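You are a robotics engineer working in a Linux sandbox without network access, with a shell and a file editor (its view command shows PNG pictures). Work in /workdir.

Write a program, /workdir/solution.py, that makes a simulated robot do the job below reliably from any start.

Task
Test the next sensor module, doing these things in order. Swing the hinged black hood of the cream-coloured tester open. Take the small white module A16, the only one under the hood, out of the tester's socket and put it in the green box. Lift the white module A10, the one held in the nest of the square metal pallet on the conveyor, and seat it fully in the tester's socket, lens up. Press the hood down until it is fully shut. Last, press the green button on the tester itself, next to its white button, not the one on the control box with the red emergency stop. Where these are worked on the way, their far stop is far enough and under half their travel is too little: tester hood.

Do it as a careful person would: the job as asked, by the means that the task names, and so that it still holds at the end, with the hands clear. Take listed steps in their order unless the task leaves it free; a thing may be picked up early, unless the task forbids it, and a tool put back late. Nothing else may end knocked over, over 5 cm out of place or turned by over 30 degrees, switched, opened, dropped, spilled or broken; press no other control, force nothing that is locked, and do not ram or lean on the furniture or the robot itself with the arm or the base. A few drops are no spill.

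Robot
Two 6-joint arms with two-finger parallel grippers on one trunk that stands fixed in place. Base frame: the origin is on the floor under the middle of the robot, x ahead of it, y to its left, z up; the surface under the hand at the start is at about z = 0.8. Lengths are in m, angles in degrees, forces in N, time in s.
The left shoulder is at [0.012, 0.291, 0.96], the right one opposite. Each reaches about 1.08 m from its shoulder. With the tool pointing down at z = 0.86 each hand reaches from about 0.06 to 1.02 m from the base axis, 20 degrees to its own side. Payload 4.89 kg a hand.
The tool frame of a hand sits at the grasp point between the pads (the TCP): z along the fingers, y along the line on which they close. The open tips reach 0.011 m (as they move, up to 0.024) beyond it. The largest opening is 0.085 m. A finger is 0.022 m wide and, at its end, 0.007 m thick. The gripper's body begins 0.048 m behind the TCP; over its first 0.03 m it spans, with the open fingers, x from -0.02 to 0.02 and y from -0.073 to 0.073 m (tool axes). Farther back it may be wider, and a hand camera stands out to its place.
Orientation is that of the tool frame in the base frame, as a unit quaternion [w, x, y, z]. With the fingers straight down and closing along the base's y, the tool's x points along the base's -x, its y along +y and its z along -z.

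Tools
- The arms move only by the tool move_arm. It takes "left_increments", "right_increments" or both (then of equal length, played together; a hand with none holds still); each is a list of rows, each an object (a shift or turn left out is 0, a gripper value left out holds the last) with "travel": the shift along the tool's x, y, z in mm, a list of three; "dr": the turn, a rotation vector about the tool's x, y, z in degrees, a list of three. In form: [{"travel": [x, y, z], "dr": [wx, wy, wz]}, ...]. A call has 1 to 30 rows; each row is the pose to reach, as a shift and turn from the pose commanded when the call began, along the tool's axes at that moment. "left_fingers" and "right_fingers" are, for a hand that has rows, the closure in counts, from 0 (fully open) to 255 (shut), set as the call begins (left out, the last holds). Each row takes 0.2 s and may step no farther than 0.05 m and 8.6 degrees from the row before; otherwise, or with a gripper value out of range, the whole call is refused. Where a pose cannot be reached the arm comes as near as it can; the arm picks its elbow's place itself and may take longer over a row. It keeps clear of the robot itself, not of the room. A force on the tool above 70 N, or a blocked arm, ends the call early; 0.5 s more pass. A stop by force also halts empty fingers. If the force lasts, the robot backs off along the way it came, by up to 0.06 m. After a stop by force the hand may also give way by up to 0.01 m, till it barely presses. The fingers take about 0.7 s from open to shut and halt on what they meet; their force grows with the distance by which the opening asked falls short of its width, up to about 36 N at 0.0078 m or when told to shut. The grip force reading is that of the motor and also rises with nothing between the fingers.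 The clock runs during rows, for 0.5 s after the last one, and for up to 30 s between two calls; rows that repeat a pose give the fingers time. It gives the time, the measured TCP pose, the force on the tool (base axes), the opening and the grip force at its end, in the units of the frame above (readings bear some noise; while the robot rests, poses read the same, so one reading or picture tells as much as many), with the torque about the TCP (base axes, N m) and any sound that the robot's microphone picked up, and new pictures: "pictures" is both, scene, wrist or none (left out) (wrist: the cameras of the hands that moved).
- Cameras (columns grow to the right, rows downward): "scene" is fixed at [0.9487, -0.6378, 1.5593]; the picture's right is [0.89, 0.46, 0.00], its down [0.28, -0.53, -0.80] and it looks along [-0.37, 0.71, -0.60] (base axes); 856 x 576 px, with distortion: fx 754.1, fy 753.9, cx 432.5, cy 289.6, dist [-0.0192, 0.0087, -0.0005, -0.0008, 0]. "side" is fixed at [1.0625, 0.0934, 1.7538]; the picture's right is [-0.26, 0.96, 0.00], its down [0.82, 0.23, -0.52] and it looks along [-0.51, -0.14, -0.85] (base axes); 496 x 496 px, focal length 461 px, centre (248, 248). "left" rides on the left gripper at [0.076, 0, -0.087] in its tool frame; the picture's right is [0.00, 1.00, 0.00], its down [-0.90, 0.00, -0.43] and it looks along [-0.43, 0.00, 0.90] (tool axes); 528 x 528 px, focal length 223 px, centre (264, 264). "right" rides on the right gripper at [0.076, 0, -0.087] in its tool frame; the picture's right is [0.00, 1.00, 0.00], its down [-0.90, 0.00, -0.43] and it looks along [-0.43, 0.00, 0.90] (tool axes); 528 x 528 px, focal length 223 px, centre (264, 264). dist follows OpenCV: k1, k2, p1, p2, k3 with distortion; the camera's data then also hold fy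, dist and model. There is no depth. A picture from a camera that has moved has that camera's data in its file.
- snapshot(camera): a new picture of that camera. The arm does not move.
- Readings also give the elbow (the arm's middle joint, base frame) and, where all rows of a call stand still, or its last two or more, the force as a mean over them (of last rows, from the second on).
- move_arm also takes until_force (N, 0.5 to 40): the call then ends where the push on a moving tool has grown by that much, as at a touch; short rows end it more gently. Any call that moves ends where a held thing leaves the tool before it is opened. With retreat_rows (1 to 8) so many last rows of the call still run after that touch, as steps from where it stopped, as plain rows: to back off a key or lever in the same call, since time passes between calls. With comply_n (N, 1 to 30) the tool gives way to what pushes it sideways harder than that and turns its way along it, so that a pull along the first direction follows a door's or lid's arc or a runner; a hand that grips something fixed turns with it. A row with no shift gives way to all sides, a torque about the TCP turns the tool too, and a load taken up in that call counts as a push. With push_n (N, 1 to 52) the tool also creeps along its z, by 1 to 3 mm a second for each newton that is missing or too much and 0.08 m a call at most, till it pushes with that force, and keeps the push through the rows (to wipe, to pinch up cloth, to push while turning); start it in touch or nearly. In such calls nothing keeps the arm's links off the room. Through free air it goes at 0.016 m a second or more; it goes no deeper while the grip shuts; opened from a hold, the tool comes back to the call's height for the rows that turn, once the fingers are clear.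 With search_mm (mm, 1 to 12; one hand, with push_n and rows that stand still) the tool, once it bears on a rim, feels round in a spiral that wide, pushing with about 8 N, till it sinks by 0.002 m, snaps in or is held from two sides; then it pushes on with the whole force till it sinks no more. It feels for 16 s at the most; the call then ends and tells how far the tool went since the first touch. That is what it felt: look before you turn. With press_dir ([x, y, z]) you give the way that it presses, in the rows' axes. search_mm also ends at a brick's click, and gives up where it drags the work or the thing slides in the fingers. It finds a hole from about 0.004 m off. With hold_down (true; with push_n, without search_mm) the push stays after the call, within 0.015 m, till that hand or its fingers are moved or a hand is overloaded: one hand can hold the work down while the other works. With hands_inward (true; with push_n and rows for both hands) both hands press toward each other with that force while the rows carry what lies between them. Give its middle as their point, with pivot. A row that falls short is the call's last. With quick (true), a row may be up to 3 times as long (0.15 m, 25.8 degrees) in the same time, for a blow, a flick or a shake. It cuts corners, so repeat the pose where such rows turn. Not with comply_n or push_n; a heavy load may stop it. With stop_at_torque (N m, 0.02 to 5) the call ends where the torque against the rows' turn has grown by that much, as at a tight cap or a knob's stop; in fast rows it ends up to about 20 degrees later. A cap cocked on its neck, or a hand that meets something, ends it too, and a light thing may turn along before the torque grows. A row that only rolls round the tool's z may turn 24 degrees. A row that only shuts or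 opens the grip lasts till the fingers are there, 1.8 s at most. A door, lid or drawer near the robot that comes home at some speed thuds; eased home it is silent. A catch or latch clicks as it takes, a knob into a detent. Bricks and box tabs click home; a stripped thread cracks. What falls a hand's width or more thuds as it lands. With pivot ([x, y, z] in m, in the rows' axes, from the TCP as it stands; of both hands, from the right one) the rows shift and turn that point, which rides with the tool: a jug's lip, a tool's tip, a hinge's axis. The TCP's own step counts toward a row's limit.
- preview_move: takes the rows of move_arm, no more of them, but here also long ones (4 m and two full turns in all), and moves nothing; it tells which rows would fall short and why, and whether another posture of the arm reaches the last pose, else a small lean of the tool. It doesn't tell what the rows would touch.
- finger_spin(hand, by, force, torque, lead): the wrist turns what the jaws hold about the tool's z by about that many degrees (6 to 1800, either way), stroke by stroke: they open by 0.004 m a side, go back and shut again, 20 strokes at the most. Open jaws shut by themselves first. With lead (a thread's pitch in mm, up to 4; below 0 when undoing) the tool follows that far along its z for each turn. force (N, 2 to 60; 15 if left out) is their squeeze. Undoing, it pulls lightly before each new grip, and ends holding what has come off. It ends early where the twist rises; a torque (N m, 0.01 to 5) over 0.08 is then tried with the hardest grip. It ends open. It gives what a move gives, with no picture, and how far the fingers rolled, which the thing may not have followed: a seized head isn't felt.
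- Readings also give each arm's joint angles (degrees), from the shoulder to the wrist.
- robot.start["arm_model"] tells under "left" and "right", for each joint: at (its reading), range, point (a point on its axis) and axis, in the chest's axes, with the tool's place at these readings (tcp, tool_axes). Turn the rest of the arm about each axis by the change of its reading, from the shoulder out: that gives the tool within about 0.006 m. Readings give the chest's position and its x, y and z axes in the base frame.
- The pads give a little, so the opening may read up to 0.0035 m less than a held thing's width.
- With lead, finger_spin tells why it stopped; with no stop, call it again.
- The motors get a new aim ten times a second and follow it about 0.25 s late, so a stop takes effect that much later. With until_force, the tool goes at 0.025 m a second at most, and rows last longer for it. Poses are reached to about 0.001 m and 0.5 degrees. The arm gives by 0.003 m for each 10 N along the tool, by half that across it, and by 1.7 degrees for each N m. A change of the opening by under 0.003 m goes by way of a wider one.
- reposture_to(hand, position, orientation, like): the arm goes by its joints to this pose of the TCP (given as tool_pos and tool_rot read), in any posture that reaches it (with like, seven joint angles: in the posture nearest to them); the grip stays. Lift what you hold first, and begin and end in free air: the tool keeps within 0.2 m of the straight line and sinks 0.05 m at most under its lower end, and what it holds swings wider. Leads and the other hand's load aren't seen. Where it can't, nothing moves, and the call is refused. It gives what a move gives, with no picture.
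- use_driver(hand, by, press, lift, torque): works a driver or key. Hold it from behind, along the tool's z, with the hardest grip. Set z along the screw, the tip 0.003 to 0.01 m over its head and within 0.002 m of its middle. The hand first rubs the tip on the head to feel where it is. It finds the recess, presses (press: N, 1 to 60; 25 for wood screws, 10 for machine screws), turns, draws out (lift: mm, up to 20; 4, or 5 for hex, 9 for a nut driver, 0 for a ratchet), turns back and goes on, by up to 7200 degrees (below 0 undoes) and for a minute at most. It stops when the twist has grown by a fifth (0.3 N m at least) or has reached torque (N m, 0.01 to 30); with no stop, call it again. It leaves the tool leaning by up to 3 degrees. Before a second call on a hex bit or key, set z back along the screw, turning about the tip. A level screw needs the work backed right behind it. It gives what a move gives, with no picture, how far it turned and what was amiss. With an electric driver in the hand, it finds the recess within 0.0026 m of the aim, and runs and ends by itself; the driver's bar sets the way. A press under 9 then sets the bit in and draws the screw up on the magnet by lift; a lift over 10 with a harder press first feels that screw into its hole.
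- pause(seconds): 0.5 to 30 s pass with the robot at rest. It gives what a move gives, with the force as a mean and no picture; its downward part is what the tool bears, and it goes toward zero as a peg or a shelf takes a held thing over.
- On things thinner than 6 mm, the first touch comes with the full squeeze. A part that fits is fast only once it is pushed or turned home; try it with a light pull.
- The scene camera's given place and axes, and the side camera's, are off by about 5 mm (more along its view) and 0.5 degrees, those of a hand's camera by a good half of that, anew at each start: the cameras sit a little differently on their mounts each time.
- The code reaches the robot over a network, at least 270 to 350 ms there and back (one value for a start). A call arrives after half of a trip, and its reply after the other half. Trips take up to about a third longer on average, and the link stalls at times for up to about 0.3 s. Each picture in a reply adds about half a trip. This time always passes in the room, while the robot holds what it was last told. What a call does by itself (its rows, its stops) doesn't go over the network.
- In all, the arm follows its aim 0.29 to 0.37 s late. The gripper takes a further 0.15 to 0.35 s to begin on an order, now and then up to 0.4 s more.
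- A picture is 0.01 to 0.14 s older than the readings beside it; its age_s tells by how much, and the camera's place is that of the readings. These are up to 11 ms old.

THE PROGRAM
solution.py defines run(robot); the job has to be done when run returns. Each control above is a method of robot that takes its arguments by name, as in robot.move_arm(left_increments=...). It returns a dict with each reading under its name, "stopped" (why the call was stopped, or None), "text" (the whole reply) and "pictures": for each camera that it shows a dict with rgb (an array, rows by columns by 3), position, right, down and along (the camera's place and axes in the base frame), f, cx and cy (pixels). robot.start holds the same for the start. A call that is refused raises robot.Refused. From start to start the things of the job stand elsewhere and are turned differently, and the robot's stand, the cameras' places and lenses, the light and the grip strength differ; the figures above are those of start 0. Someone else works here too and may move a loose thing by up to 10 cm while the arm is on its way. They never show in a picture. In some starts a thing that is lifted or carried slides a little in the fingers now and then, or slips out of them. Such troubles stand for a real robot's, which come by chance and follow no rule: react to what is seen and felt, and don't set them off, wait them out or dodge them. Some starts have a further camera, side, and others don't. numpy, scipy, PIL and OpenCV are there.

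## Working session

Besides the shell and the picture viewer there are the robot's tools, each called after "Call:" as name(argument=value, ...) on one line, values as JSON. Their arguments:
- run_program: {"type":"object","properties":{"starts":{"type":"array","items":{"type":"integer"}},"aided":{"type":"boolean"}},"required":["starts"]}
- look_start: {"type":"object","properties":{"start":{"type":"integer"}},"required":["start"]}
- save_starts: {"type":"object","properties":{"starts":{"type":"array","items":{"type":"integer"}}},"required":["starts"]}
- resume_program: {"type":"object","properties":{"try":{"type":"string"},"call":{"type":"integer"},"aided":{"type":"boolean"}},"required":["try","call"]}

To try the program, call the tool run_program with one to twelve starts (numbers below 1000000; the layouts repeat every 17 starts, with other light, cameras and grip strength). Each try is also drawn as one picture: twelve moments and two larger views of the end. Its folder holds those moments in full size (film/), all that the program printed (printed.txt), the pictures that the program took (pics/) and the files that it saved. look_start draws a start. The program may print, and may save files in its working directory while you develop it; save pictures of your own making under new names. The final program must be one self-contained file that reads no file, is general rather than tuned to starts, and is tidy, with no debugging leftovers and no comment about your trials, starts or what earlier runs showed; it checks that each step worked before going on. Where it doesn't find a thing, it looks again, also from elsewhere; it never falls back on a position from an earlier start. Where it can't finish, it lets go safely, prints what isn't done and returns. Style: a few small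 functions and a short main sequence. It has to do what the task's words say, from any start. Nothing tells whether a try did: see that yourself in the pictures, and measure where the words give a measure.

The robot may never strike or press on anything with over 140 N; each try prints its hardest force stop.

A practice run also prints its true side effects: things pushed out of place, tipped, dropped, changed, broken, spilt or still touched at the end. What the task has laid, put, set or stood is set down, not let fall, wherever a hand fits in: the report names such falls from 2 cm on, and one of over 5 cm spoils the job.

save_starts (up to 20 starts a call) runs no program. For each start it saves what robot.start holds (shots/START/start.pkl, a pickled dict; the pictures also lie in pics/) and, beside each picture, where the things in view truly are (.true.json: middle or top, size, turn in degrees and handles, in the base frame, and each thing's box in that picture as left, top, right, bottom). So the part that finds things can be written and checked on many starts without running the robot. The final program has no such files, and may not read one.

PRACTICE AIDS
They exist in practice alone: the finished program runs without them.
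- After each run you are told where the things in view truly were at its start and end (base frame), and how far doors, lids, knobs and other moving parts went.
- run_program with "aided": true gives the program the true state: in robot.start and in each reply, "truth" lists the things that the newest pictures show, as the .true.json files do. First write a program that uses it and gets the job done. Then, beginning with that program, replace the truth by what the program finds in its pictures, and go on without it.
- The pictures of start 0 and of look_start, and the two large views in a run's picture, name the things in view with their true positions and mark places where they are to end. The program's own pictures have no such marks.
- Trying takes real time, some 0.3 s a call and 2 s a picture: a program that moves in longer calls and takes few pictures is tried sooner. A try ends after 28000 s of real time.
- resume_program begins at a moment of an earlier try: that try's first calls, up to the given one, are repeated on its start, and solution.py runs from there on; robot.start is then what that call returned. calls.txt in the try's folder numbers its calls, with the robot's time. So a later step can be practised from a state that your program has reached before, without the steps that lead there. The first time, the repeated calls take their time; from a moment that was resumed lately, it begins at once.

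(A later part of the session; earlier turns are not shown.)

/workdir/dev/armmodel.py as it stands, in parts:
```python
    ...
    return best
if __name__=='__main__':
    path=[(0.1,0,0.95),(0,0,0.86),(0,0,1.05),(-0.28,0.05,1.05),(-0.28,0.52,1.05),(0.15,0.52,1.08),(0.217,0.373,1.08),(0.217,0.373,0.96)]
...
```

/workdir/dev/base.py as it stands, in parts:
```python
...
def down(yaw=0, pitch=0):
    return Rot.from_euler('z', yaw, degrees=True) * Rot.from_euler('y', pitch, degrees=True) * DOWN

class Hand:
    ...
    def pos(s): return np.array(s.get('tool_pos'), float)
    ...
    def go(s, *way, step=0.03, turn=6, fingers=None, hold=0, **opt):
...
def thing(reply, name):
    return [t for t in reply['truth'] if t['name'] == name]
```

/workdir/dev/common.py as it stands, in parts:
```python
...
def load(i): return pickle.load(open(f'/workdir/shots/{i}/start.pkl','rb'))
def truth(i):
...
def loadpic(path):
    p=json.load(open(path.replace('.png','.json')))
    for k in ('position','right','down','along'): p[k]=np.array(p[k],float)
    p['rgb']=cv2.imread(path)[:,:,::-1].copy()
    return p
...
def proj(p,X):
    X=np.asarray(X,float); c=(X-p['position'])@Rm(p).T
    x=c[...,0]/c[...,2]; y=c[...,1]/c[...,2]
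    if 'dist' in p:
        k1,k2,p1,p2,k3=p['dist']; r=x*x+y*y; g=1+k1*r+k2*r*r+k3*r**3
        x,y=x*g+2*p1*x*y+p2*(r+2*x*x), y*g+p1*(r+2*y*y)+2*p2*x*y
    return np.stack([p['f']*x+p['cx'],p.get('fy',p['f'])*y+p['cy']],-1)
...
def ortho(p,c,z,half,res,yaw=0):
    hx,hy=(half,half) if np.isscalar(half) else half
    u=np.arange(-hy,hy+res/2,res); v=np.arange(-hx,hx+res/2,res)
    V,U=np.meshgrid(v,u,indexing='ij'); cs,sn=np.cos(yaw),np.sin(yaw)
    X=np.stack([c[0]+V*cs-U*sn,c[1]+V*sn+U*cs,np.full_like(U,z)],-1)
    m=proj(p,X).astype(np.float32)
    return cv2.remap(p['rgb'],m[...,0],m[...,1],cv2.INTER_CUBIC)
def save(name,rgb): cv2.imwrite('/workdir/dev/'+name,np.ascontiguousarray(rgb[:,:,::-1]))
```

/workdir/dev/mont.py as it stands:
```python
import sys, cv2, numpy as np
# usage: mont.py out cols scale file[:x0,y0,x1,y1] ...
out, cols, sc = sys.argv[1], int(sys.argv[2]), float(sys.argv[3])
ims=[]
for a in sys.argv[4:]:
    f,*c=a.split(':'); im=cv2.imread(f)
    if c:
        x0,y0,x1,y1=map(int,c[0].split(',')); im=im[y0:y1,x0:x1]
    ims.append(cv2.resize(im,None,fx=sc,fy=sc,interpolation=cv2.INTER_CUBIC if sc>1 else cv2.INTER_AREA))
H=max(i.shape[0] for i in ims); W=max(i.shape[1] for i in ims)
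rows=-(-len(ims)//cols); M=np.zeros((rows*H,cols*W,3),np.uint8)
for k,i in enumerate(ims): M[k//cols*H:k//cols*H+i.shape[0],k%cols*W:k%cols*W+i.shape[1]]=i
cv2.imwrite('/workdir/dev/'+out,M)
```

View /workdir/dev/a.png

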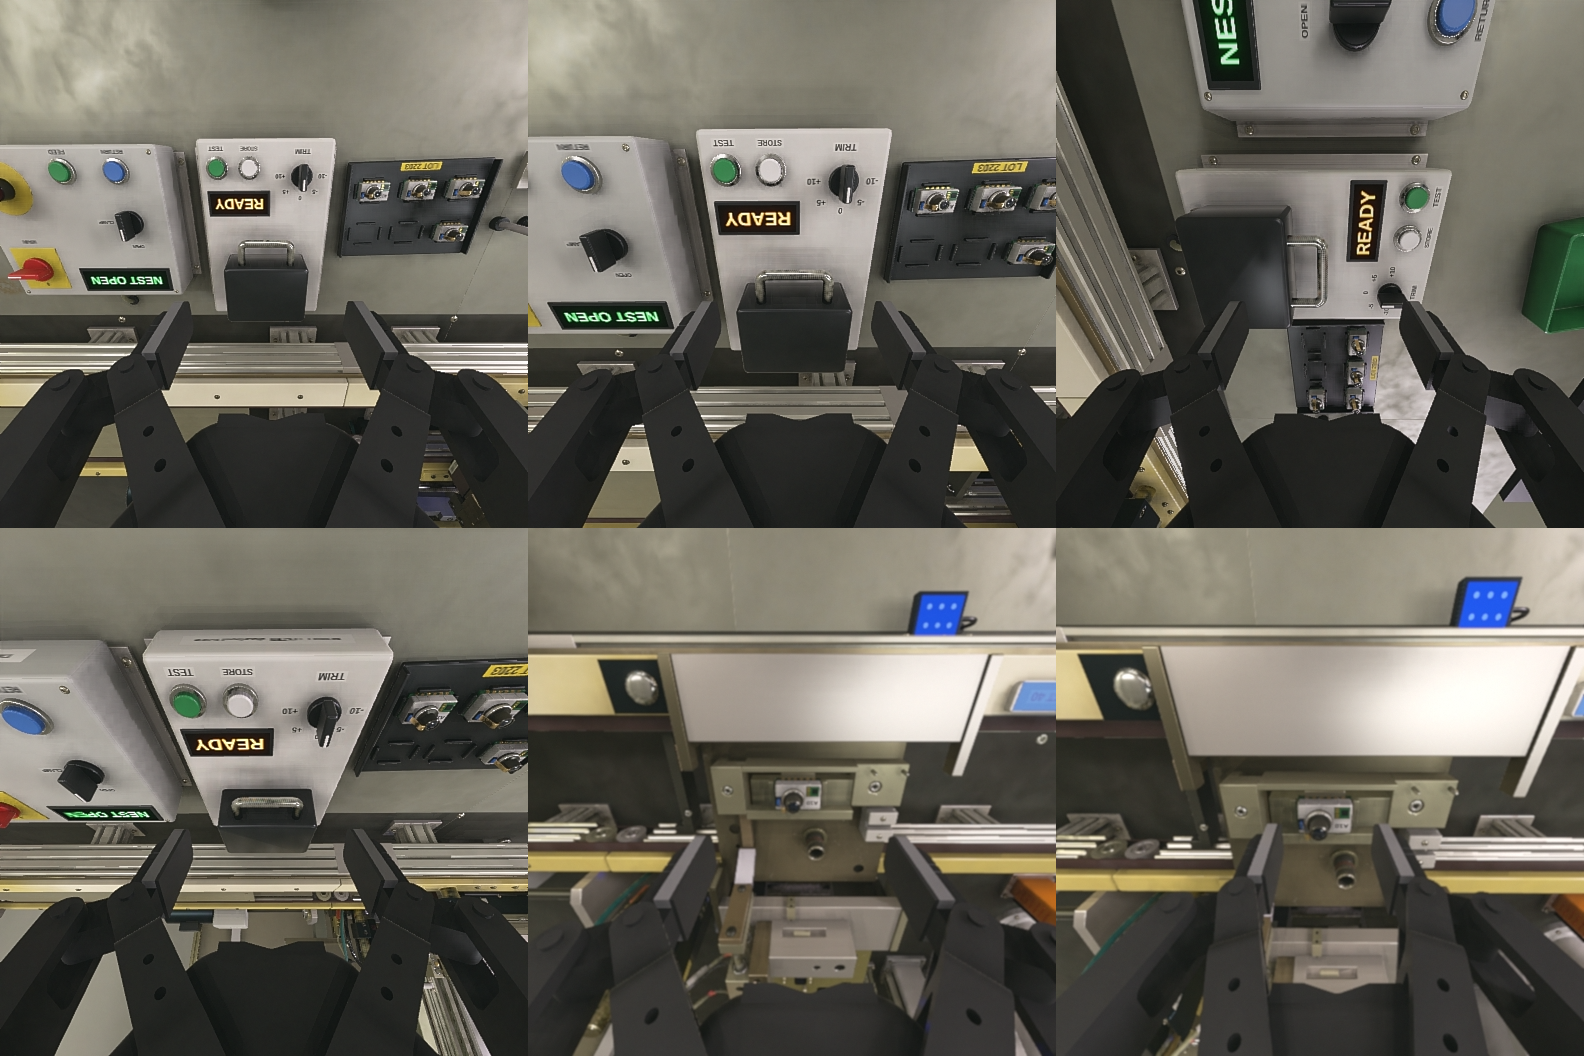

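```bash
cd /workdir/dev; cat > t2.py <<'E'
from common import *
d='../runs/002_start1/pics/'
def grid(im,half,res,c,step=0.01):
    im=im.copy(); hx,hy=(half,half) if np.isscalar(half) else half
    for k in range(-30,31):
        u=int(round((k*step+hy)/res)); v=int(round((k*step+hx)/res))
        cv2.line(im,(u,0),(u,8),(255,255,0),1); cv2.line(im,(0,v),(8,v),(255,255,0),1)
        cv2.putText(im,str(int(k*step*1000)),(u-8,20),0,0.35,(255,255,0)); cv2.putText(im,str(int(k*step*1000)),(10,v+4),0,0.35,(255,255,0))
        for j in range(-30,31):
            cv2.circle(im,(u,int(round((j*step+hx)/res))),1,(255,0,0) if (j or k) else (0,255,255),-1)
    return im
if __name__=='__main__':
    ims=[]
    for f,c,z in (('015_left',(0.839,0.318),0.963),('011_left',(0.839,0.318),0.963),('014_scene',(0.839,0.318),0.963),('005_right',(0.592,-0.055),0.872),('007_right',(0.592,-0.055),0.872),('007_right',(0.622,-0.055),0.889)):
        ims.append(grid(ortho(loadpic(d+f+'.png'),c,z,0.06,0.00025),0.06,0.00025,c))
    save('a.png',np.vstack([np.hstack(ims[:3]),np.hstack(ims[3:])]))
E
python3 t2.py
```

```text
(no output)
```

View /workdir/dev/a.png

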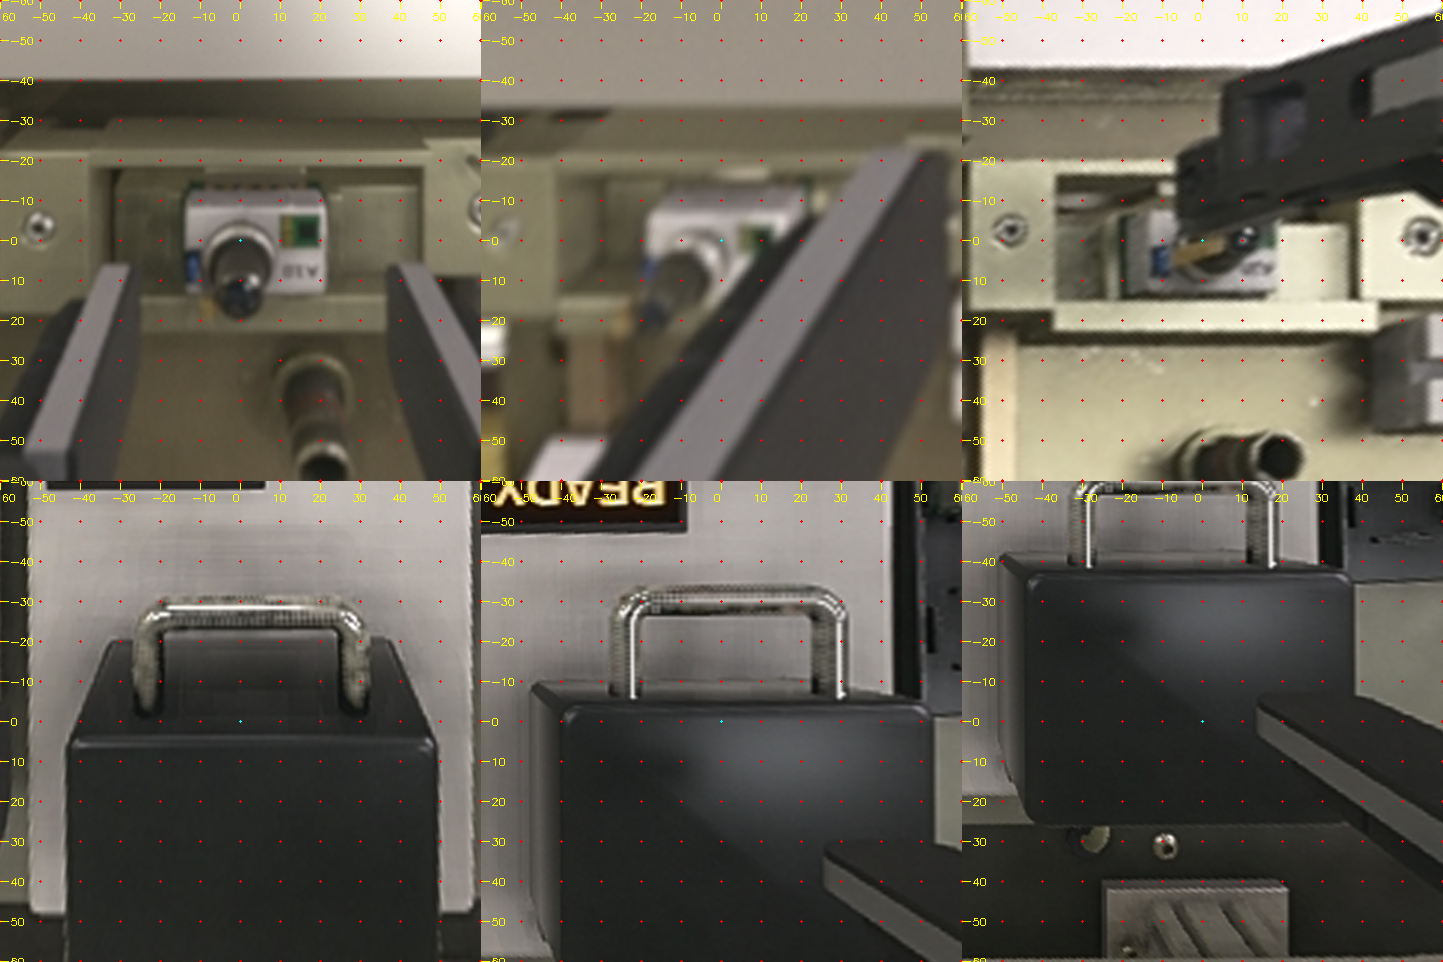

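```bash
cd /workdir/dev; cat > t3.py <<'E'
from common import *
def S(i): return np.array(truth(i)['tester socket']['top'])*[1,1,0]
def box(im,p,s,lo,hi,sc,col=(255,0,0),off=(0,0)):
    for k in range(3):
        for u in (0,1):
            for v in (0,1):
                A=np.array(lo,float);B=np.array(lo,float); o=[j for j in range(3) if j!=k]
                for q,j in zip((u,v),o): A[j]=B[j]=(lo,hi)[q][j]
                B[k]=hi[k]
                P=A+(B-A)*np.linspace(0,1,30)[:,None]+s
                P=P[(P-p['position'])@p['along']>0.02]
                if len(P)>1: cv2.polylines(im,[((proj(p,P)-off)*sc).astype(np.int32)],False,col,1)
B=[((-0.150,0.335,0.8),(-0.110,0.375,1.36)),((-0.16,0.325,1.355),(-0.095,0.385,1.41)),((-0.11,0.335,1.0),(0.0,0.375,1.125)),((0.11,-0.3,0.87),(0.155,0.2,0.915))]
if __name__=='__main__':
  ims=[]
  d='../runs/002_start1/pics/'
  for p,s in ((loadpic(d+'001_left.png'),S(1)),(loadpic(d+'002_left.png'),S(1)),(load(5)['pictures']['left'],S(5)),(load(8)['pictures']['scene'],S(8)),(load(2)['pictures']['scene'],S(2)),(load(0)['pictures']['scene'],S(0))):
    im=p['rgb'].copy(); off=(0,0)
    if im.shape[1]>600: im=im[:528,300:828].copy(); off=(300,0)
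    for lo,hi in B: box(im,p,s,lo,hi,1,off=off)
    ims.append(im)
  save('a.png',np.vstack([np.hstack(ims[:3]),np.hstack(ims[3:])]))
E
python3 t3.py
```

```text
(no output)
```

View /workdir/dev/a.png

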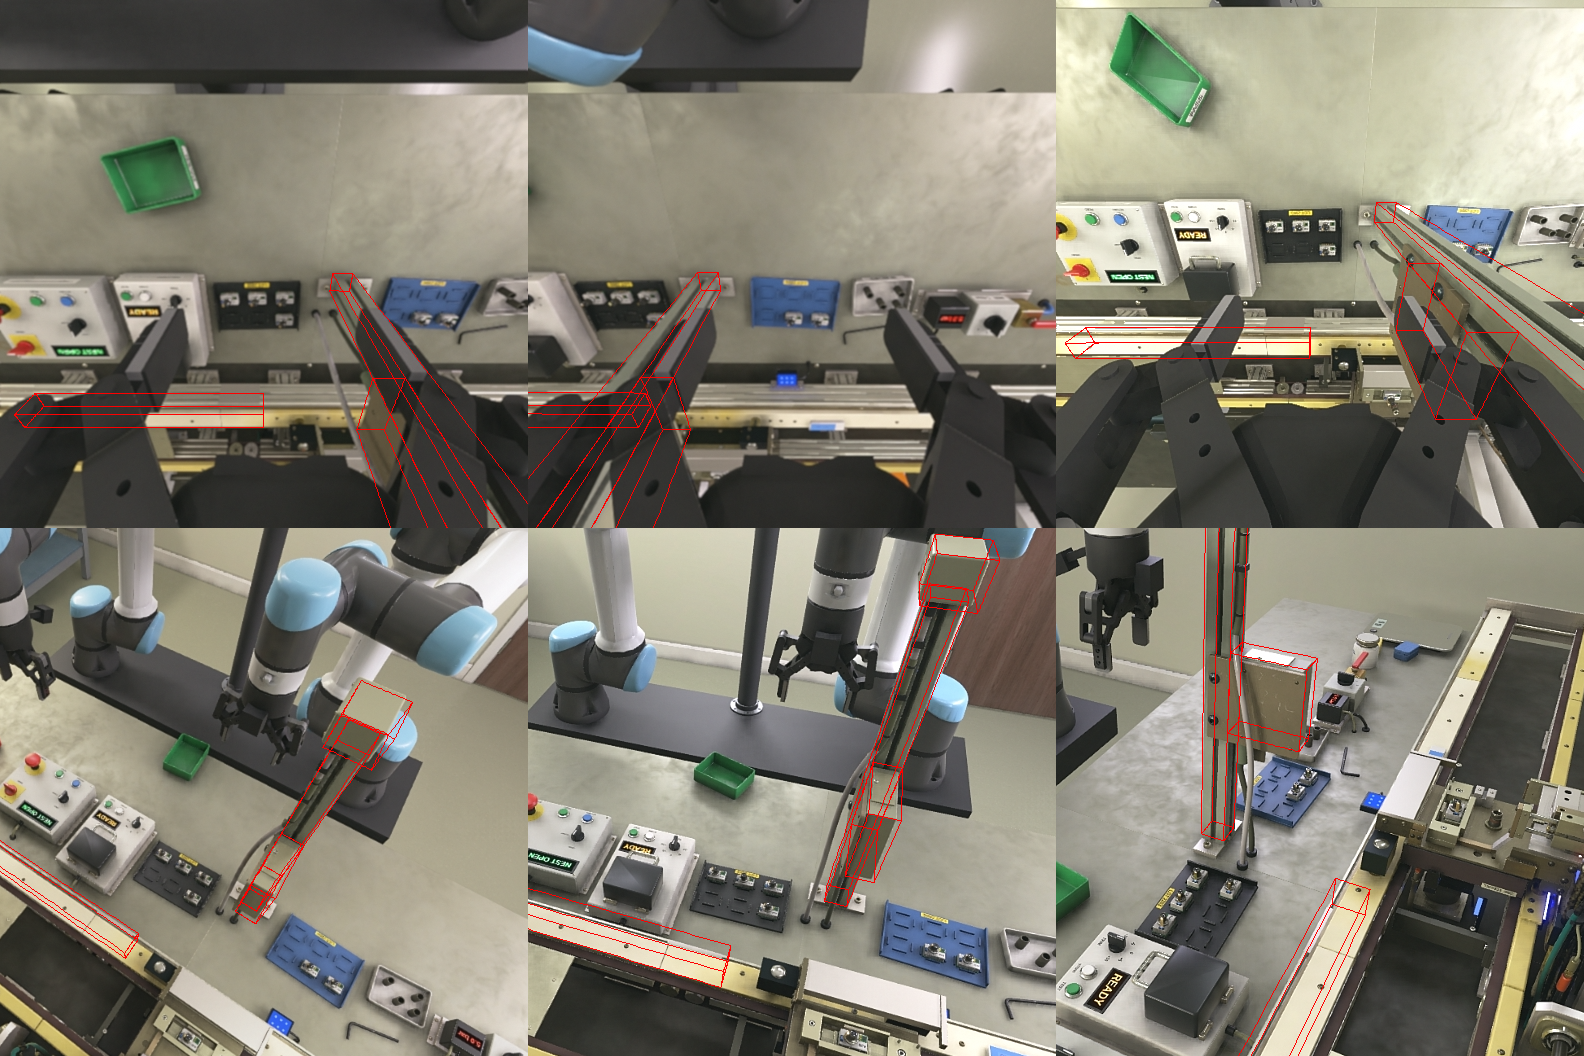

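```bash
cd /workdir; cat > dev/e2.py <<'E'
def counts(w): return 255 * (1 - w / 0.0852)
def run(robot):
    S = np.array(thing(robot.start, 'tester socket')[0]['top']); S0 = S * [1, 1, 0]
    L, R = Hand(robot, 'left'), Hand(robot, 'right')
    L.go((S0 + [-0.28, 0.3, 1.1], down()), pictures='wrist')
    R.last = L.last
    R.go((S0 + [-0.06, 0, 0.97], down()), pictures='wrist')
    def bar(a, up=0.016):
        return S0 + [0.039, 0, 0.844] + Rot.from_euler('y', a, degrees=True).apply([-0.098, 0, 0.028]) + [0, 0, up]
    R.go((bar(0, 0.05), down(90)), fingers=counts(0.022), pictures='wrist')
    R.go((bar(0), down(90)), step=0.01, until_force=8, pictures='wrist')
    R.go((bar(0), down(90)), fingers=255, hold=4, pictures='both')
    for a0 in range(0, 100, 20):
        R.go(*[(bar(a), down(90)) for a in range(a0 + 4, a0 + 21, 4)], pictures='wrist' if a0 in (40, 80) else 'none')
        print(thing(R.last, 'tester hood') if 'truth' in R.last else None)
    R.go((bar(100), down(90)), fingers=counts(0.018), hold=4, pictures='both')
    print(thing(R.last, 'tester hood'))
    R.go((bar(100, 0.06), down(90)), pictures='wrist')
    R.go((S0 + [0, 0, 0.99], down(90)), fingers=0, pictures='wrist')
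    R.go((S0 + [0, 0, 0.97], down(0)), pictures='wrist')
    R.go((S0 + [0, 0, 0.91], down(0)), pictures='both')
    print(R.last['truth'])
    robot.snapshot(camera='side')
E
cat dev/base.py dev/e2.py > solution.py
```

```text
(no output)
```

Call:
run_program(starts=[0], aided=true)

```text
start 0: the program ran to its end; ended at 37 s after 16 calls; force stops 0; side effects: none; picture: runs/003_start0/film.png
truly, at the start (base frame, m): tester hood middle [0.668, -0.105, 0.868], turned to -0.0 degrees (shut 0.0, open 105.0); green pass box middle [0.39, -0.015, 0.817], turned -10.0 degrees; sensor module middle [0.889, 0.268, 0.963], turned -90.0 degrees; tester socket top [0.672, -0.105, 0.844], turned -90.0 degrees; test button middle [0.542, -0.155, 0.843], slid to -0.0 (shut 0.0, open 0.003); emergency stop button middle [0.56, -0.372, 0.881], slid to 0.0 (shut 0.0, open 0.007); feed button middle [0.544, -0.305, 0.855], slid to -0.0 (shut 0.0, open 0.003); return button middle [0.544, -0.252, 0.855], slid to -0.0 (shut 0.0, open 0.003); nest switch middle [0.595, -0.25, 0.861], turned to 0.0 degrees (shut 0.0, open 90.0); main switch middle [0.65, -0.372, 0.862], turned to 90.0 degrees (shut 0.0, open 90.0); store button middle [0.542, -0.122, 0.843], slid to -0.0 (shut 0.0, open 0.003); sensor module middle [0.567, 0.131, 0.819], turned -89.0 degrees; sensor module middle [0.568, 0.077, 0.819], turned -89.0 degrees; sensor module middle [0.569, 0.023, 0.819], turned -89.0 degrees; trim dial middle [0.55, -0.068, 0.849], turned to 0.0 degrees (shut -90.0, open 90.0); sensor module middle [0.621, 0.133, 0.819], turned -89.0 degrees
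truly, at the end (base frame, m): tester hood middle [0.746, -0.105, 0.879], turned to 105.0 degrees (shut 0.0, open 105.0); sensor module middle [0.672, -0.105, 0.858], turned -90.0 degrees; green pass box middle [0.39, -0.015, 0.817], turned -10.0 degrees; sensor module middle [0.889, 0.268, 0.963], turned -90.0 degrees; tester socket top [0.672, -0.105, 0.844], turned -90.0 degrees; test button middle [0.542, -0.155, 0.843], slid to -0.0 (shut 0.0, open 0.003); trim dial middle [0.55, -0.068, 0.849], turned to 0.0 degrees (shut -90.0, open 90.0); store button middle [0.542, -0.122, 0.843], slid to -0.0 (shut 0.0, open 0.003); nest switch middle [0.595, -0.25, 0.861], turned to 0.0 degrees (shut 0.0, open 90.0); sensor module middle [0.569, 0.023, 0.819], turned -89.0 degrees; return button middle [0.544, -0.252, 0.855], slid to -0.0 (shut 0.0, open 0.003); black module tray middle [0.595, 0.078, 0.807], turned -89.0 degrees; sensor module middle [0.568, 0.077, 0.819], turned -89.0 degrees; feed button middle [0.544, -0.305, 0.855], slid to -0.0 (shut 0.0, open 0.003); sensor module middle [0.621, 0.133, 0.819], turned -89.0 degrees; main switch middle [0.65, -0.372, 0.862], turned to 90.0 degrees (shut 0.0, open 90.0)
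truly, parts that move: tester hood turns from 0 (shut) to 105 (open) degrees: -0 at the start, -0 to 105 on the way, 105 at the end; test button slides from 0 (shut) to 3 (open) mm: -0 at the start, -0 to -0 on the way, -0 at the end; emergency stop button slides from 0 (shut) to 7 (open) mm: 0 at the start, 0 to 0 on the way, 0 at the end; feed button slides from 0 (shut) to 3 (open) mm: -0 at the start, -0 to -0 on the way, -0 at the end; return button slides from 0 (shut) to 3 (open) mm: -0 at the start, -0 to -0 on the way, -0 at the end; nest switch turns from 0 (shut) to 90 (open) degrees: 0 at the start, 0 to 0 on the way, 0 at the end; main switch turns from 0 (shut) to 90 (open) degrees: 90 at the start, 90 to 90 on the way, 90 at the end; store button slides from 0 (shut) to 3 (open) mm: -0 at the start, -0 to -0 on the way, -0 at the end
0, 'shut_open': [0.0, 105.0]}, {'name': 'sensor module', 'centre': [0.672, -0.105, 0.858], 'size': [0.034, 0.022, 0.027], 'yaw': -90.0, 'tilt': 0, 'foot_top_z': [0.844, 0.871]}, {'name': 'green pass box', 'centre': [0.39, -0.015, 0.817], 'size': [0.084, 0.115, 0.034], 'yaw': -10.0, 'tilt': 0, 'foot_top_z': [0.8, 0.834]}, {'name': 'sensor module', 'centre': [0.889, 0.268, 0.963], 'size': [0.034, 0.022, 0.027], 'yaw': -90.0, 'tilt': 0, 'foot_top_z': [0.949, 0.976]}, {'name': 'tester socket', 'top': [0.672, -0.105, 0.844], 'size': [0.037, 0.025], 'yaw': -90.0}, {'name': 'test button', 'centre': [0.542, -0.155, 0.843], 'handles': [[0.542, -0.155, 0.847]], 'moves': 'slides', 'axis': [0.0, 0.0, -1.0], 'now': -0.0, 'shut_open': [0.0, 0.003]}, {'name': 'trim dial', 'centre': [0.55, -0.068, 0.849], 'handles': [[0.55, -0.068, 0.855]], 'moves': 'turns', 'axis': [0.0, 0.0, -1.0], 'pivot': [0.55, -0.068, 0.84], 'now': 0.0, 'shut_open': [-90.0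, 90.0]}, {'name': 'store button', 'centre': [0.542, -0.122, 0.843], 'handles': [[0.542, -0.122, 0.847]], 'moves': 'slides', 'axis': [0.0, 0.0, -1.0], 'now': -0.0, 'shut_open': [0.0, 0.003]}, {'name': 'nest switch', 'centre': [0.595, -0.25, 0.861], 'handles': [[0.595, -0.25, 0.867]], 'moves': 'turns', 'axis': [0.0, 0.0, -1.0], 'pivot': [0.595, -0.25, 0.852], 'now': 0.0, 'shut_open': [0.0, 90.0]}, {'name': 'sensor module', 'centre': [0.569, 0.023, 0.819], 'size': [0.034, 0.022, 0.027], 'yaw': -89.0, 'tilt': 0, 'foot_top_z': [0.805, 0.832]}, {'name': 'return button', 'centre': [0.544, -0.252, 0.855], 'handles': [[0.544, -0.252, 0.859]], 'moves': 'slides', 'axis': [0.0, 0.0, -1.0], 'now': -0.0, 'shut_open': [0.0, 0.003]}, {'name': 'black module tray', 'centre': [0.595, 0.078, 0.807], 'size': [0.17, 0.12, 0.014], 'yaw': -89.0, 'tilt': 0, 'foot_top_z': [0.8, 0.814]}, {'name': 'sensor module', 'centre': [0.568, 0.077, 0.819], 'size': [0.034, 0.022, 0.027], 'yaw': -89.0, 'tilt': 0, 'foot_top_z': [0.805, 0.832]}, {'name': 'feed button', 'centre': [0.544, -0.305, 0.855], 'handles': [[0.544, -0.305, 0.859]], 'moves': 'slides', 'axis': [0.0, 0.0, -1.0], 'now': -0.0, 'shut_open': [0.0, 0.003]}, {'name': 'sensor module', 'centre': [0.621, 0.133, 0.819], 'size': [0.034, 0.022, 0.027], 'yaw': -89.0, 'tilt': 0, 'foot_top_z': [0.805, 0.832]}, {'name': 'main switch', 'centre': [0.65, -0.372, 0.862], 'handles': [[0.65, -0.372, 0.868]], 'moves': 'turns', 'axis': [0.0, 0.0, -1.0], 'pivot': [0.65, -0.372, 0.854], 'now': 90.0, 'shut_open': [0.0, 90.0]}]
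```

```bash
cd /workdir/runs/003_start0; grep '^t=' printed.txt | cut -c1-230; grep -o "'now': [0-9.-]*, 'shut_open': \[0.0, 105" printed.txt; ls pics/*.png | xargs -n1 basename | tr '\n' ' '
```

```text
t=1.7 left aim [0.392 0.195 1.1  ] at [0.3922 0.1971 1.1001] rerr [-0.11  0.    0.  ] F [0.2, 0.0, -0.5] T [0.01, 0.02, 0.02] open 0.0852 0.0 None []
t=4.9 right aim [ 0.612 -0.105  0.97 ] at [ 0.6132 -0.107   0.9688] rerr [-0.11  0.11  0.  ] F [-0.3, 0.0, 0.0] T [-0.01, -0.02, 0.01] open 0.0854 0.1 None []
t=9.3 right aim [ 0.613 -0.105  0.922] at [ 0.6118 -0.1028  0.9236] rerr [0.16 0.   0.08] F [-0.5, 0.0, -0.4] T [-0.01, 0.01, -0.03] open 0.0224 0.0 None []
t=11.8 right aim [ 0.613 -0.105  0.888] at [ 0.6126 -0.1052  0.8958] rerr [0.24 0.08 0.  ] F [-1.7, -0.2, -0.4] T [0.02, 0.04, 0.01] open 0.0219 0.0 stopped in row 4 (right hand): the force on the tool changed by as much as was as
t=14.0 right aim [ 0.613 -0.105  0.888] at [ 0.6134 -0.1051  0.8896] rerr [-0.32 -0.16  0.4 ] F [-0.5, -2.2, 3.7] T [0.04, 0.04, 0.24] open 0.0083 35.8 None []
t=16.4 right aim [ 0.6285 -0.105   0.9198] at [ 0.6267 -0.1051  0.919 ] rerr [0.41 0.73 0.16] F [-5.2, -4.4, 0.3] T [0.18, 0.27, 0.43] open 0.0083 36.1 None []
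t=18.4 right aim [ 0.6539 -0.105   0.9444] at [ 0.6534 -0.1049  0.9459] rerr [-0.   -0.32  0.  ] F [-4.5, -4.1, 2.3] T [0.21, 0.23, 0.49] open 0.0083 35.5 None []
t=20.4 right aim [ 0.6862 -0.105   0.9589] at [ 0.6868 -0.1048  0.9595] rerr [-0.32 -0.16  0.  ] F [-2.5, -2.1, 2.1] T [0.16, 0.23, 0.32] open 0.0083 35.5 None []
t=22.6 right aim [ 0.7216 -0.105   0.9614] at [ 0.7227 -0.1052  0.9605] rerr [ 0.16 -0.   -0.16] F [-1.9, -2.3, 0.8] T [0.12, 0.2, 0.2] open 0.0083 35.6 None []
t=24.6 right aim [ 0.7556 -0.105   0.9516] at [ 0.7557 -0.105   0.9514] rerr [ 0.16 -0.   -0.4 ] F [-0.5, 0.3, 0.2] T [0.08, 0.16, 0.13] open 0.0083 36.0 None []
t=26.7 right aim [ 0.7556 -0.105   0.9516] at [ 0.7557 -0.105   0.9514] rerr [-0.32 -0.32 -0.4 ] F [0.7, 0.7, 0.9] T [-0.01, -0.04, 0.02] open 0.0182 0.2 None []
t=28.5 right aim [ 0.7556 -0.105   0.9956] at [ 0.7542 -0.1053  0.9961] rerr [0.   0.16 0.16] F [0.8, -0.3, 0.0] T [-0.01, -0.02, 0.0] open 0.0182 0.1 None []
t=30.3 right aim [ 0.672 -0.105  0.99 ] at [ 0.6741 -0.105   0.9903] rerr [ 0.08 -0.24  0.16] F [0.3, -0.2, -0.2] T [0.02, 0.01, -0.02] open 0.0854 0.1 None []
t=34.6 right aim [ 0.672 -0.105  0.97 ] at [ 0.6709 -0.1053  0.9691] rerr [-0.11  0.    0.11] F [0.5, -0.2, 0.4] T [-0.03, -0.01, -0.01] open 0.0854 0.0 None []
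t=36.2 right aim [ 0.672 -0.105  0.91 ] at [ 0.6723 -0.1048  0.9108] rerr [-0.11 -0.   -0.  ] F [0.2, -0.6, 0.8] T [-0.02, 0.02, -0.01] open 0.0854 0.1 None []
'now': 17.7, 'shut_open': [0.0, 105
'now': 39.6, 'shut_open': [0.0, 105
'now': 60.3, 'shut_open': [0.0, 105
'now': 80.6, 'shut_open': [0.0, 105
'now': 100.1, 'shut_open': [0.0, 105
'now': 103.4, 'shut_open': [0.0, 105
'now': 105.0, 'shut_open': [0.0, 105
000_left.png 000_right.png 000_scene.png 000_side.png 001_left.png 002_right.png 003_right.png 005_right.png 006_right.png 006_scene.png 009_right.png 012_right.png 013_right.png 013_scene.png 014_right.png 015_right.png 016_right.png 018_right.png 018_scene.png 019_side.png 
```

```bash
cd /workdir/runs/003_start0/pics; python3 ../../../dev/mont.py a.png 3 2 005_right.png:132,200,396,464 006_right.png:132,200,396,464 013_right.png:132,200,396,464 016_right.png:132,132,396,396 018_right.png:132,150,396,414 018_scene.png:320,312,584,576
```

```text
(no output)
```

View /workdir/dev/a.png

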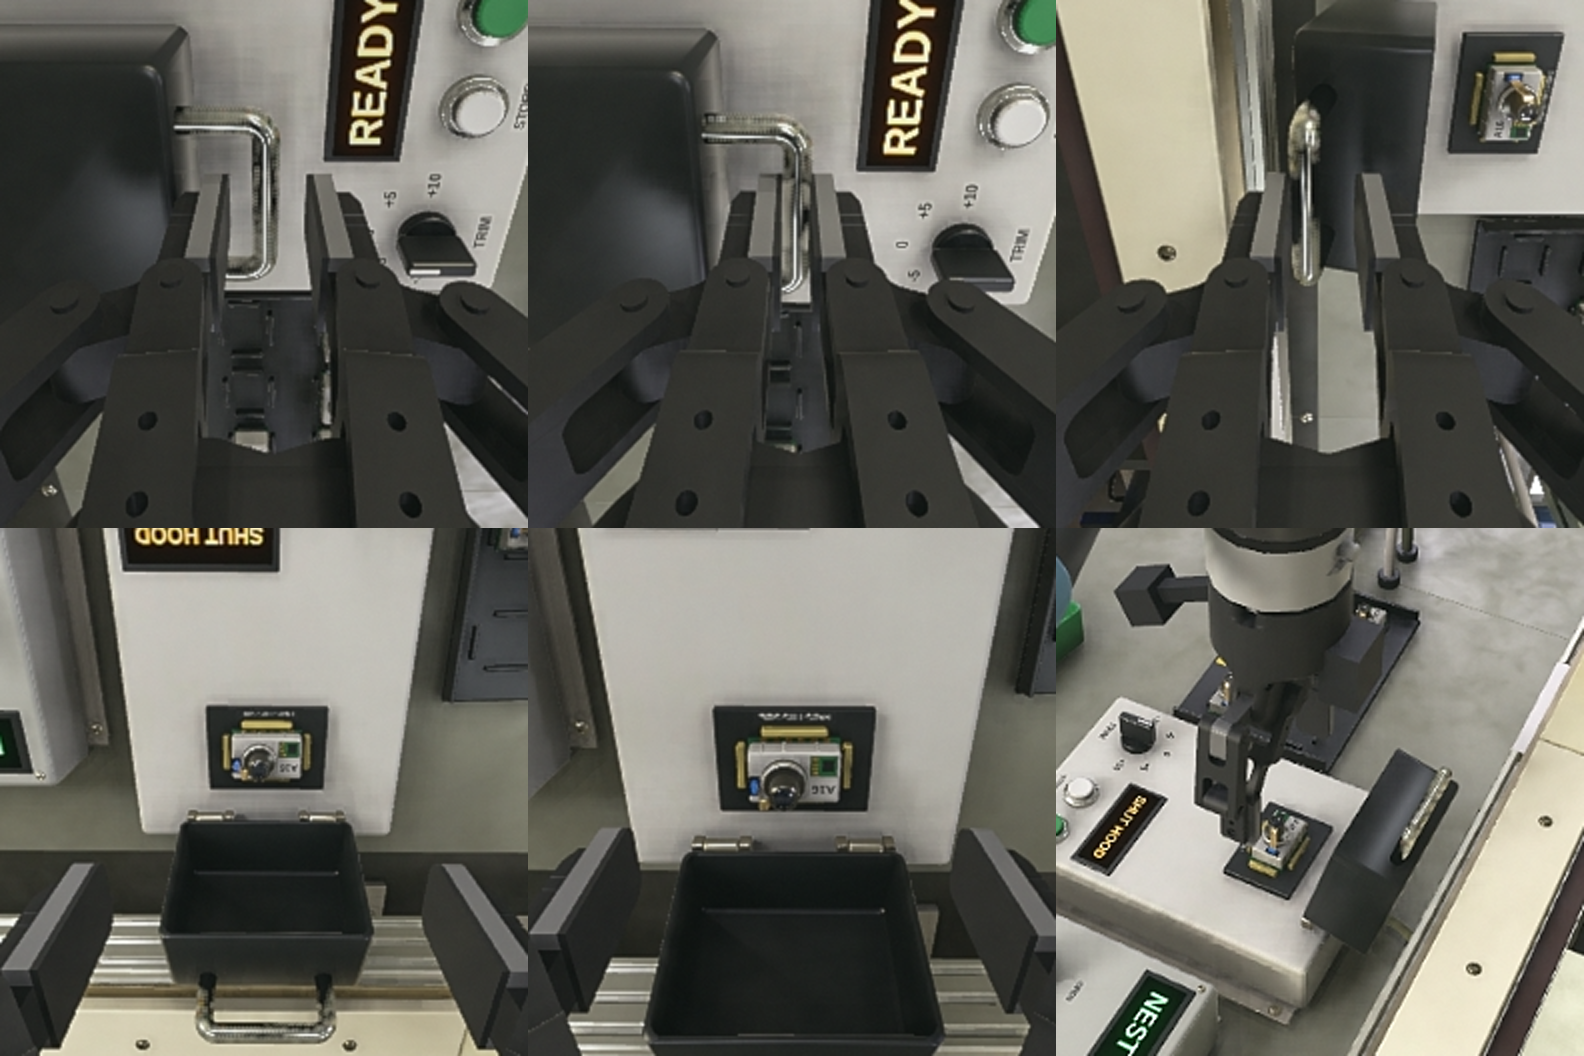

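```bash
cd /workdir; cat > dev/e3.py <<'E'
def counts(w): return 255 * (1 - w / 0.0852)
def mods(r): print('   mods', [(t['centre'], t['yaw'], t['tilt']) for t in thing(r, 'sensor module') if not (0.56 < t['centre'][0] < 0.63 and t['centre'][1] > 0.02 and t['centre'][2] < 0.82)])
def run(robot):
    S = np.array([0.672, -0.105, 0.844]); S0 = S * [1, 1, 0]
    L, R = Hand(robot, 'left'), Hand(robot, 'right')
    R.go((S0 + [0, 0, 0.895], down(0)), fingers=counts(0.044), hold=3, pictures='wrist')
    R.go((S0 + [0, 0, 0.862], down(0)), step=0.002, until_force=4, pictures='wrist')
    z = R.pos[2] + 0.0015
    R.go((S0 + [0, 0, z], down(0)))
    R.go((S0 + [0, 0, z], down(0)), fingers=255, hold=3, pictures='wrist')
    R.go((S0 + [0, 0, z + 0.03], down(0)), step=0.008, pictures='wrist'); mods(R.last)
    R.go((S0 + [0, 0, 0.93], down(0)), (S0 + [-0.2, 0.03, 0.93], down(0)), pictures='wrist'); mods(R.last)
    b = thing(R.last, 'green pass box')[0]; print(b)
    B = np.array(b['centre']) * [1, 1, 0]
    R.go((B + [0, 0, 0.90], down(b['yaw'])), pictures='wrist'); mods(R.last)
    R.go((B + [0, 0, 0.85], down(b['yaw'])), (B + [0, 0, 0.82], down(b['yaw'])), step=0.005, until_force=4, pictures='wrist'); mods(R.last)
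    R.go((R.pos, R.rot), fingers=counts(0.046), hold=3, pictures='wrist'); mods(R.last)
    R.go((B + [0, 0, 0.92], down(b['yaw'])), pictures='wrist'); mods(R.last)
    R.go((S0 + [-0.05, 0, 0.95], down(0)), pictures='wrist')
    R.go((S0 + [0, 0, 0.91], down(0)), pictures='wrist')
    R.go((S0 + [-0.05, -0.05, 1.0], down(0)), (S0 + [-0.12, -0.28, 1.05], down(0)), pictures='wrist')
    L.last = R.last
    N = S0 + [0.217, 0.373, 0]
    L.go((S0 + [-0.26, 0.52, 1.03], down()), (S0 + [0.13, 0.52, 1.05], down()), (N + [0, 0, 1.03], down()), pictures='wrist')
    L.go((N + [0, 0, 1.0], down()), fingers=counts(0.044), hold=2, pictures='wrist')
    L.go((N + [0, 0, 0.962], down()), step=0.002, until_force=4, pictures='wrist')
    z = z + 0.105
    L.go((N + [0, 0, z], down()))
    L.go((N + [0, 0, z], down()), fingers=255, hold=3, pictures='wrist'); mods(L.last)
    L.go((N + [0, 0, 1.03], down()), step=0.01, pictures='wrist'); mods(L.last)
    L.go((S0 + [0.13, 0.52, 1.05], down()), (S0 + [0.0, 0.52, 1.03], down()), (S0 + [-0.26, 0.52, 0.95], down()), pictures='wrist'); mods(L.last)
    L.go((S0 + [-0.26, 0.05, 0.93], down()), pictures='wrist'); mods(L.last)
    L.go((S0 + [-0.05, 0, 0.93], down()), pictures='both'); mods(L.last)
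    L.go((S0 + [0, 0, 0.90], down()), pictures='both'); mods(L.last)
    L.go((S0 + [0, 0, 0.885], down()), pictures='wrist'); mods(L.last)
    L.go((S0 + [0, 0, 0.866], down()), step=0.002, until_force=6, pictures='wrist'); mods(L.last)
    L.go((L.pos, L.rot), fingers=counts(0.046), hold=3, pictures='wrist'); mods(L.last)
    L.go((S0 + [0, 0, 0.91], down()), pictures='wrist'); mods(L.last)
    L.go((S0 + [-0.05, 0, 0.95], down()), (S0 + [-0.26, 0.05, 1.0], down()), (S0 + [-0.28, 0.3, 1.05], down()), pictures='scene')
E
cat dev/base.py dev/e3.py > solution.py
```

```text
(no output)
```

Call:
resume_program(try="003_start0", call=16, aided=true)

```text
start 0: the program ran to its end; ended at 120 s after 28 calls; force stops 1, the hardest at 78 N; side effects: none; picture: runs/004_start0/film.png
truly, at the start (base frame, m): tester hood middle [0.668, -0.105, 0.868], turned to -0.0 degrees (shut 0.0, open 105.0); green pass box middle [0.39, -0.015, 0.817], turned -10.0 degrees; sensor module middle [0.889, 0.268, 0.963], turned -90.0 degrees; tester socket top [0.672, -0.105, 0.844], turned -90.0 degrees; test button middle [0.542, -0.155, 0.843], slid to -0.0 (shut 0.0, open 0.003); emergency stop button middle [0.56, -0.372, 0.881], slid to 0.0 (shut 0.0, open 0.007); feed button middle [0.544, -0.305, 0.855], slid to -0.0 (shut 0.0, open 0.003); return button middle [0.544, -0.252, 0.855], slid to -0.0 (shut 0.0, open 0.003); nest switch middle [0.595, -0.25, 0.861], turned to 0.0 degrees (shut 0.0, open 90.0); main switch middle [0.65, -0.372, 0.862], turned to 90.0 degrees (shut 0.0, open 90.0); store button middle [0.542, -0.122, 0.843], slid to -0.0 (shut 0.0, open 0.003); sensor module middle [0.567, 0.131, 0.819], turned -89.0 degrees;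 sensor module middle [0.568, 0.077, 0.819], turned -89.0 degrees; sensor module middle [0.569, 0.023, 0.819], turned -89.0 degrees; trim dial middle [0.55, -0.068, 0.849], turned to 0.0 degrees (shut -90.0, open 90.0); sensor module middle [0.621, 0.133, 0.819], turned -89.0 degrees
truly, at the end (base frame, m): tester hood middle [0.746, -0.105, 0.879], turned to 105.0 degrees (shut 0.0, open 105.0); sensor module middle [0.388, -0.014, 0.815], turned -102.0 degrees; green pass box middle [0.39, -0.015, 0.817], turned -10.0 degrees; sensor module middle [0.673, -0.104, 0.858], turned -90.0 degrees; tester socket top [0.672, -0.105, 0.844], turned -90.0 degrees; test button middle [0.542, -0.155, 0.843], slid to -0.0 (shut 0.0, open 0.003); emergency stop button middle [0.56, -0.372, 0.881], slid to 0.0 (shut 0.0, open 0.007); feed button middle [0.544, -0.305, 0.855], slid to -0.0 (shut 0.0, open 0.003); main switch middle [0.65, -0.372, 0.862], turned to 90.0 degrees (shut 0.0, open 90.0); return button middle [0.544, -0.252, 0.855], slid to -0.0 (shut 0.0, open 0.003); nest switch middle [0.595, -0.25, 0.861], turned to 0.0 degrees (shut 0.0, open 90.0); sensor module middle [0.567, 0.131, 0.819], turned -89.0 degrees; red reject box middle [0.584, -0.575, 0.817], turned -93.0 degrees; sensor module middle [0.568, 0.077, 0.819], turned -89.0 degrees; sensor module middle [0.621, 0.133, 0.819], turned -89.0 degrees; store button middle [0.542, -0.122, 0.843], slid to -0.0 (shut 0.0, open 0.003)
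truly, parts that move: tester hood turns from 0 (shut) to 105 (open) degrees: -0 at the start, -0 to 105 on the way, 105 at the end; test button slides from 0 (shut) to 3 (open) mm: -0 at the start, -0 to -0 on the way, -0 at the end; emergency stop button slides from 0 (shut) to 7 (open) mm: 0 at the start, 0 to 0 on the way, 0 at the end; feed button slides from 0 (shut) to 3 (open) mm: -0 at the start, -0 to -0 on the way, -0 at the end; return button slides from 0 (shut) to 3 (open) mm: -0 at the start, -0 to -0 on the way, -0 at the end; nest switch turns from 0 (shut) to 90 (open) degrees: 0 at the start, 0 to 0 on the way, 0 at the end; main switch turns from 0 (shut) to 90 (open) degrees: 90 at the start, 90 to 90 on the way, 90 at the end; store button slides from 0 (shut) to 3 (open) mm: -0 at the start, -0 to -0 on the way, -0 at the end
.815], -102.0, 90), ([0.889, 0.268, 0.963], -90.0, 0)]
t=91.6 left aim [0.889 0.268 1.03 ] at [0.8885 0.2672 1.0293] rerr [0. 0. 0.] F [-0.3, 0.7, 0.3] T [0.04, 0.0, 0.01] open 0.0341 35.6 None []
   mods [([0.388, -0.014, 0.815], -102.0, 90), ([0.888, 0.267, 1.016], -90.0, 0)]
t=97.0 left aim [0.412 0.415 0.95 ] at [0.4124 0.4161 0.9496] rerr [-0.11 -0.11  0.  ] F [-0.6, -0.2, -0.2] T [0.01, 0.0, 0.0] open 0.0341 35.9 None []
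   mods [([0.388, -0.014, 0.815], -102.0, 90), ([0.412, 0.416, 0.936], -90.0, 0)]
t=101.4 left aim [ 0.412 -0.055  0.93 ] at [ 0.4092 -0.0566  0.9289] rerr [0.34 0.11 0.  ] F [0.6, -0.6, -0.3] T [0.0, 0.02, 0.0] open 0.0341 36.4 None []
   mods [([0.388, -0.014, 0.815], -102.0, 90), ([0.408, -0.056, 0.916], -90.0, 0)]
t=104.2 left aim [ 0.622 -0.105  0.93 ] at [ 0.6253 -0.1029  0.9299] rerr [-0.23  0.34  0.  ] F [1.0, -0.4, 1.2] T [0.0, 0.04, 0.0] open 0.0341 35.9 None []
   mods [([0.388, -0.014, 0.815], -102.0, 90), ([0.625, -0.103, 0.914], -90.0, 0)]
t=106.0 left aim [ 0.672 -0.105  0.9  ] at [ 0.6706 -0.1062  0.9   ] rerr [ 0.   -0.23  0.  ] F [0.0, -0.2, -0.8] T [0.0, 0.03, -0.01] open 0.0341 35.5 None []
   mods [([0.388, -0.014, 0.815], -102.0, 90), ([0.67, -0.106, 0.884], -90.0, 0)]
t=107.5 left aim [ 0.672 -0.105  0.885] at [ 0.6717 -0.1057  0.8849] rerr [ 0.   -0.23  0.  ] F [-0.1, -0.2, 0.9] T [-0.05, 0.02, -0.02] open 0.0341 35.5 None []
   mods [([0.388, -0.014, 0.815], -102.0, 90), ([0.671, -0.106, 0.869], -90.0, 0)]
t=110.5 left aim [ 0.672 -0.105  0.866] at [ 0.6721 -0.1044  0.8738] rerr [0. 0. 0.] F [-1.0, -0.2, -0.4] T [0.01, -0.02, 0.0] open 0.0341 35.7 stopped in row 9 (left hand): the force on the tool changed by as much as was asked; the commanded pose now lies on the row's line, as far along as the tool got []
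   mods [([0.388, -0.014, 0.815], -102.0, 90), ([0.672, -0.104, 0.858], -90.0, 0)]
t=112.9 left aim [ 0.6721 -0.1044  0.8738] at [ 0.6731 -0.1041  0.874 ] rerr [0. 0. 0.] F [-0.2, 1.3, 0.4] T [-0.02, -0.01, 0.01] open 0.0459 0.1 None []
   mods [([0.388, -0.014, 0.815], -102.0, 90), ([0.673, -0.104, 0.858], -90.0, 0)]
t=114.4 left aim [ 0.672 -0.105  0.91 ] at [ 0.6716 -0.1059  0.9092] rerr [-0.11  0.    0.  ] F [0.1, -0.4, 0.4] T [-0.02, 0.0, -0.01] open 0.0459 0.1 None []
   mods [([0.388, -0.014, 0.815], -102.0, 90), ([0.673, -0.104, 0.858], -90.0, 0)]
t=119.6 left aim [0.392 0.195 1.05 ] at [0.3932 0.1948 1.0506] rerr [ 0.23  0.11 -0.11] F [0.3, 0.5, 0.1] T [-0.01, 0.0, -0.01] open 0.0459 0.1 None []
```

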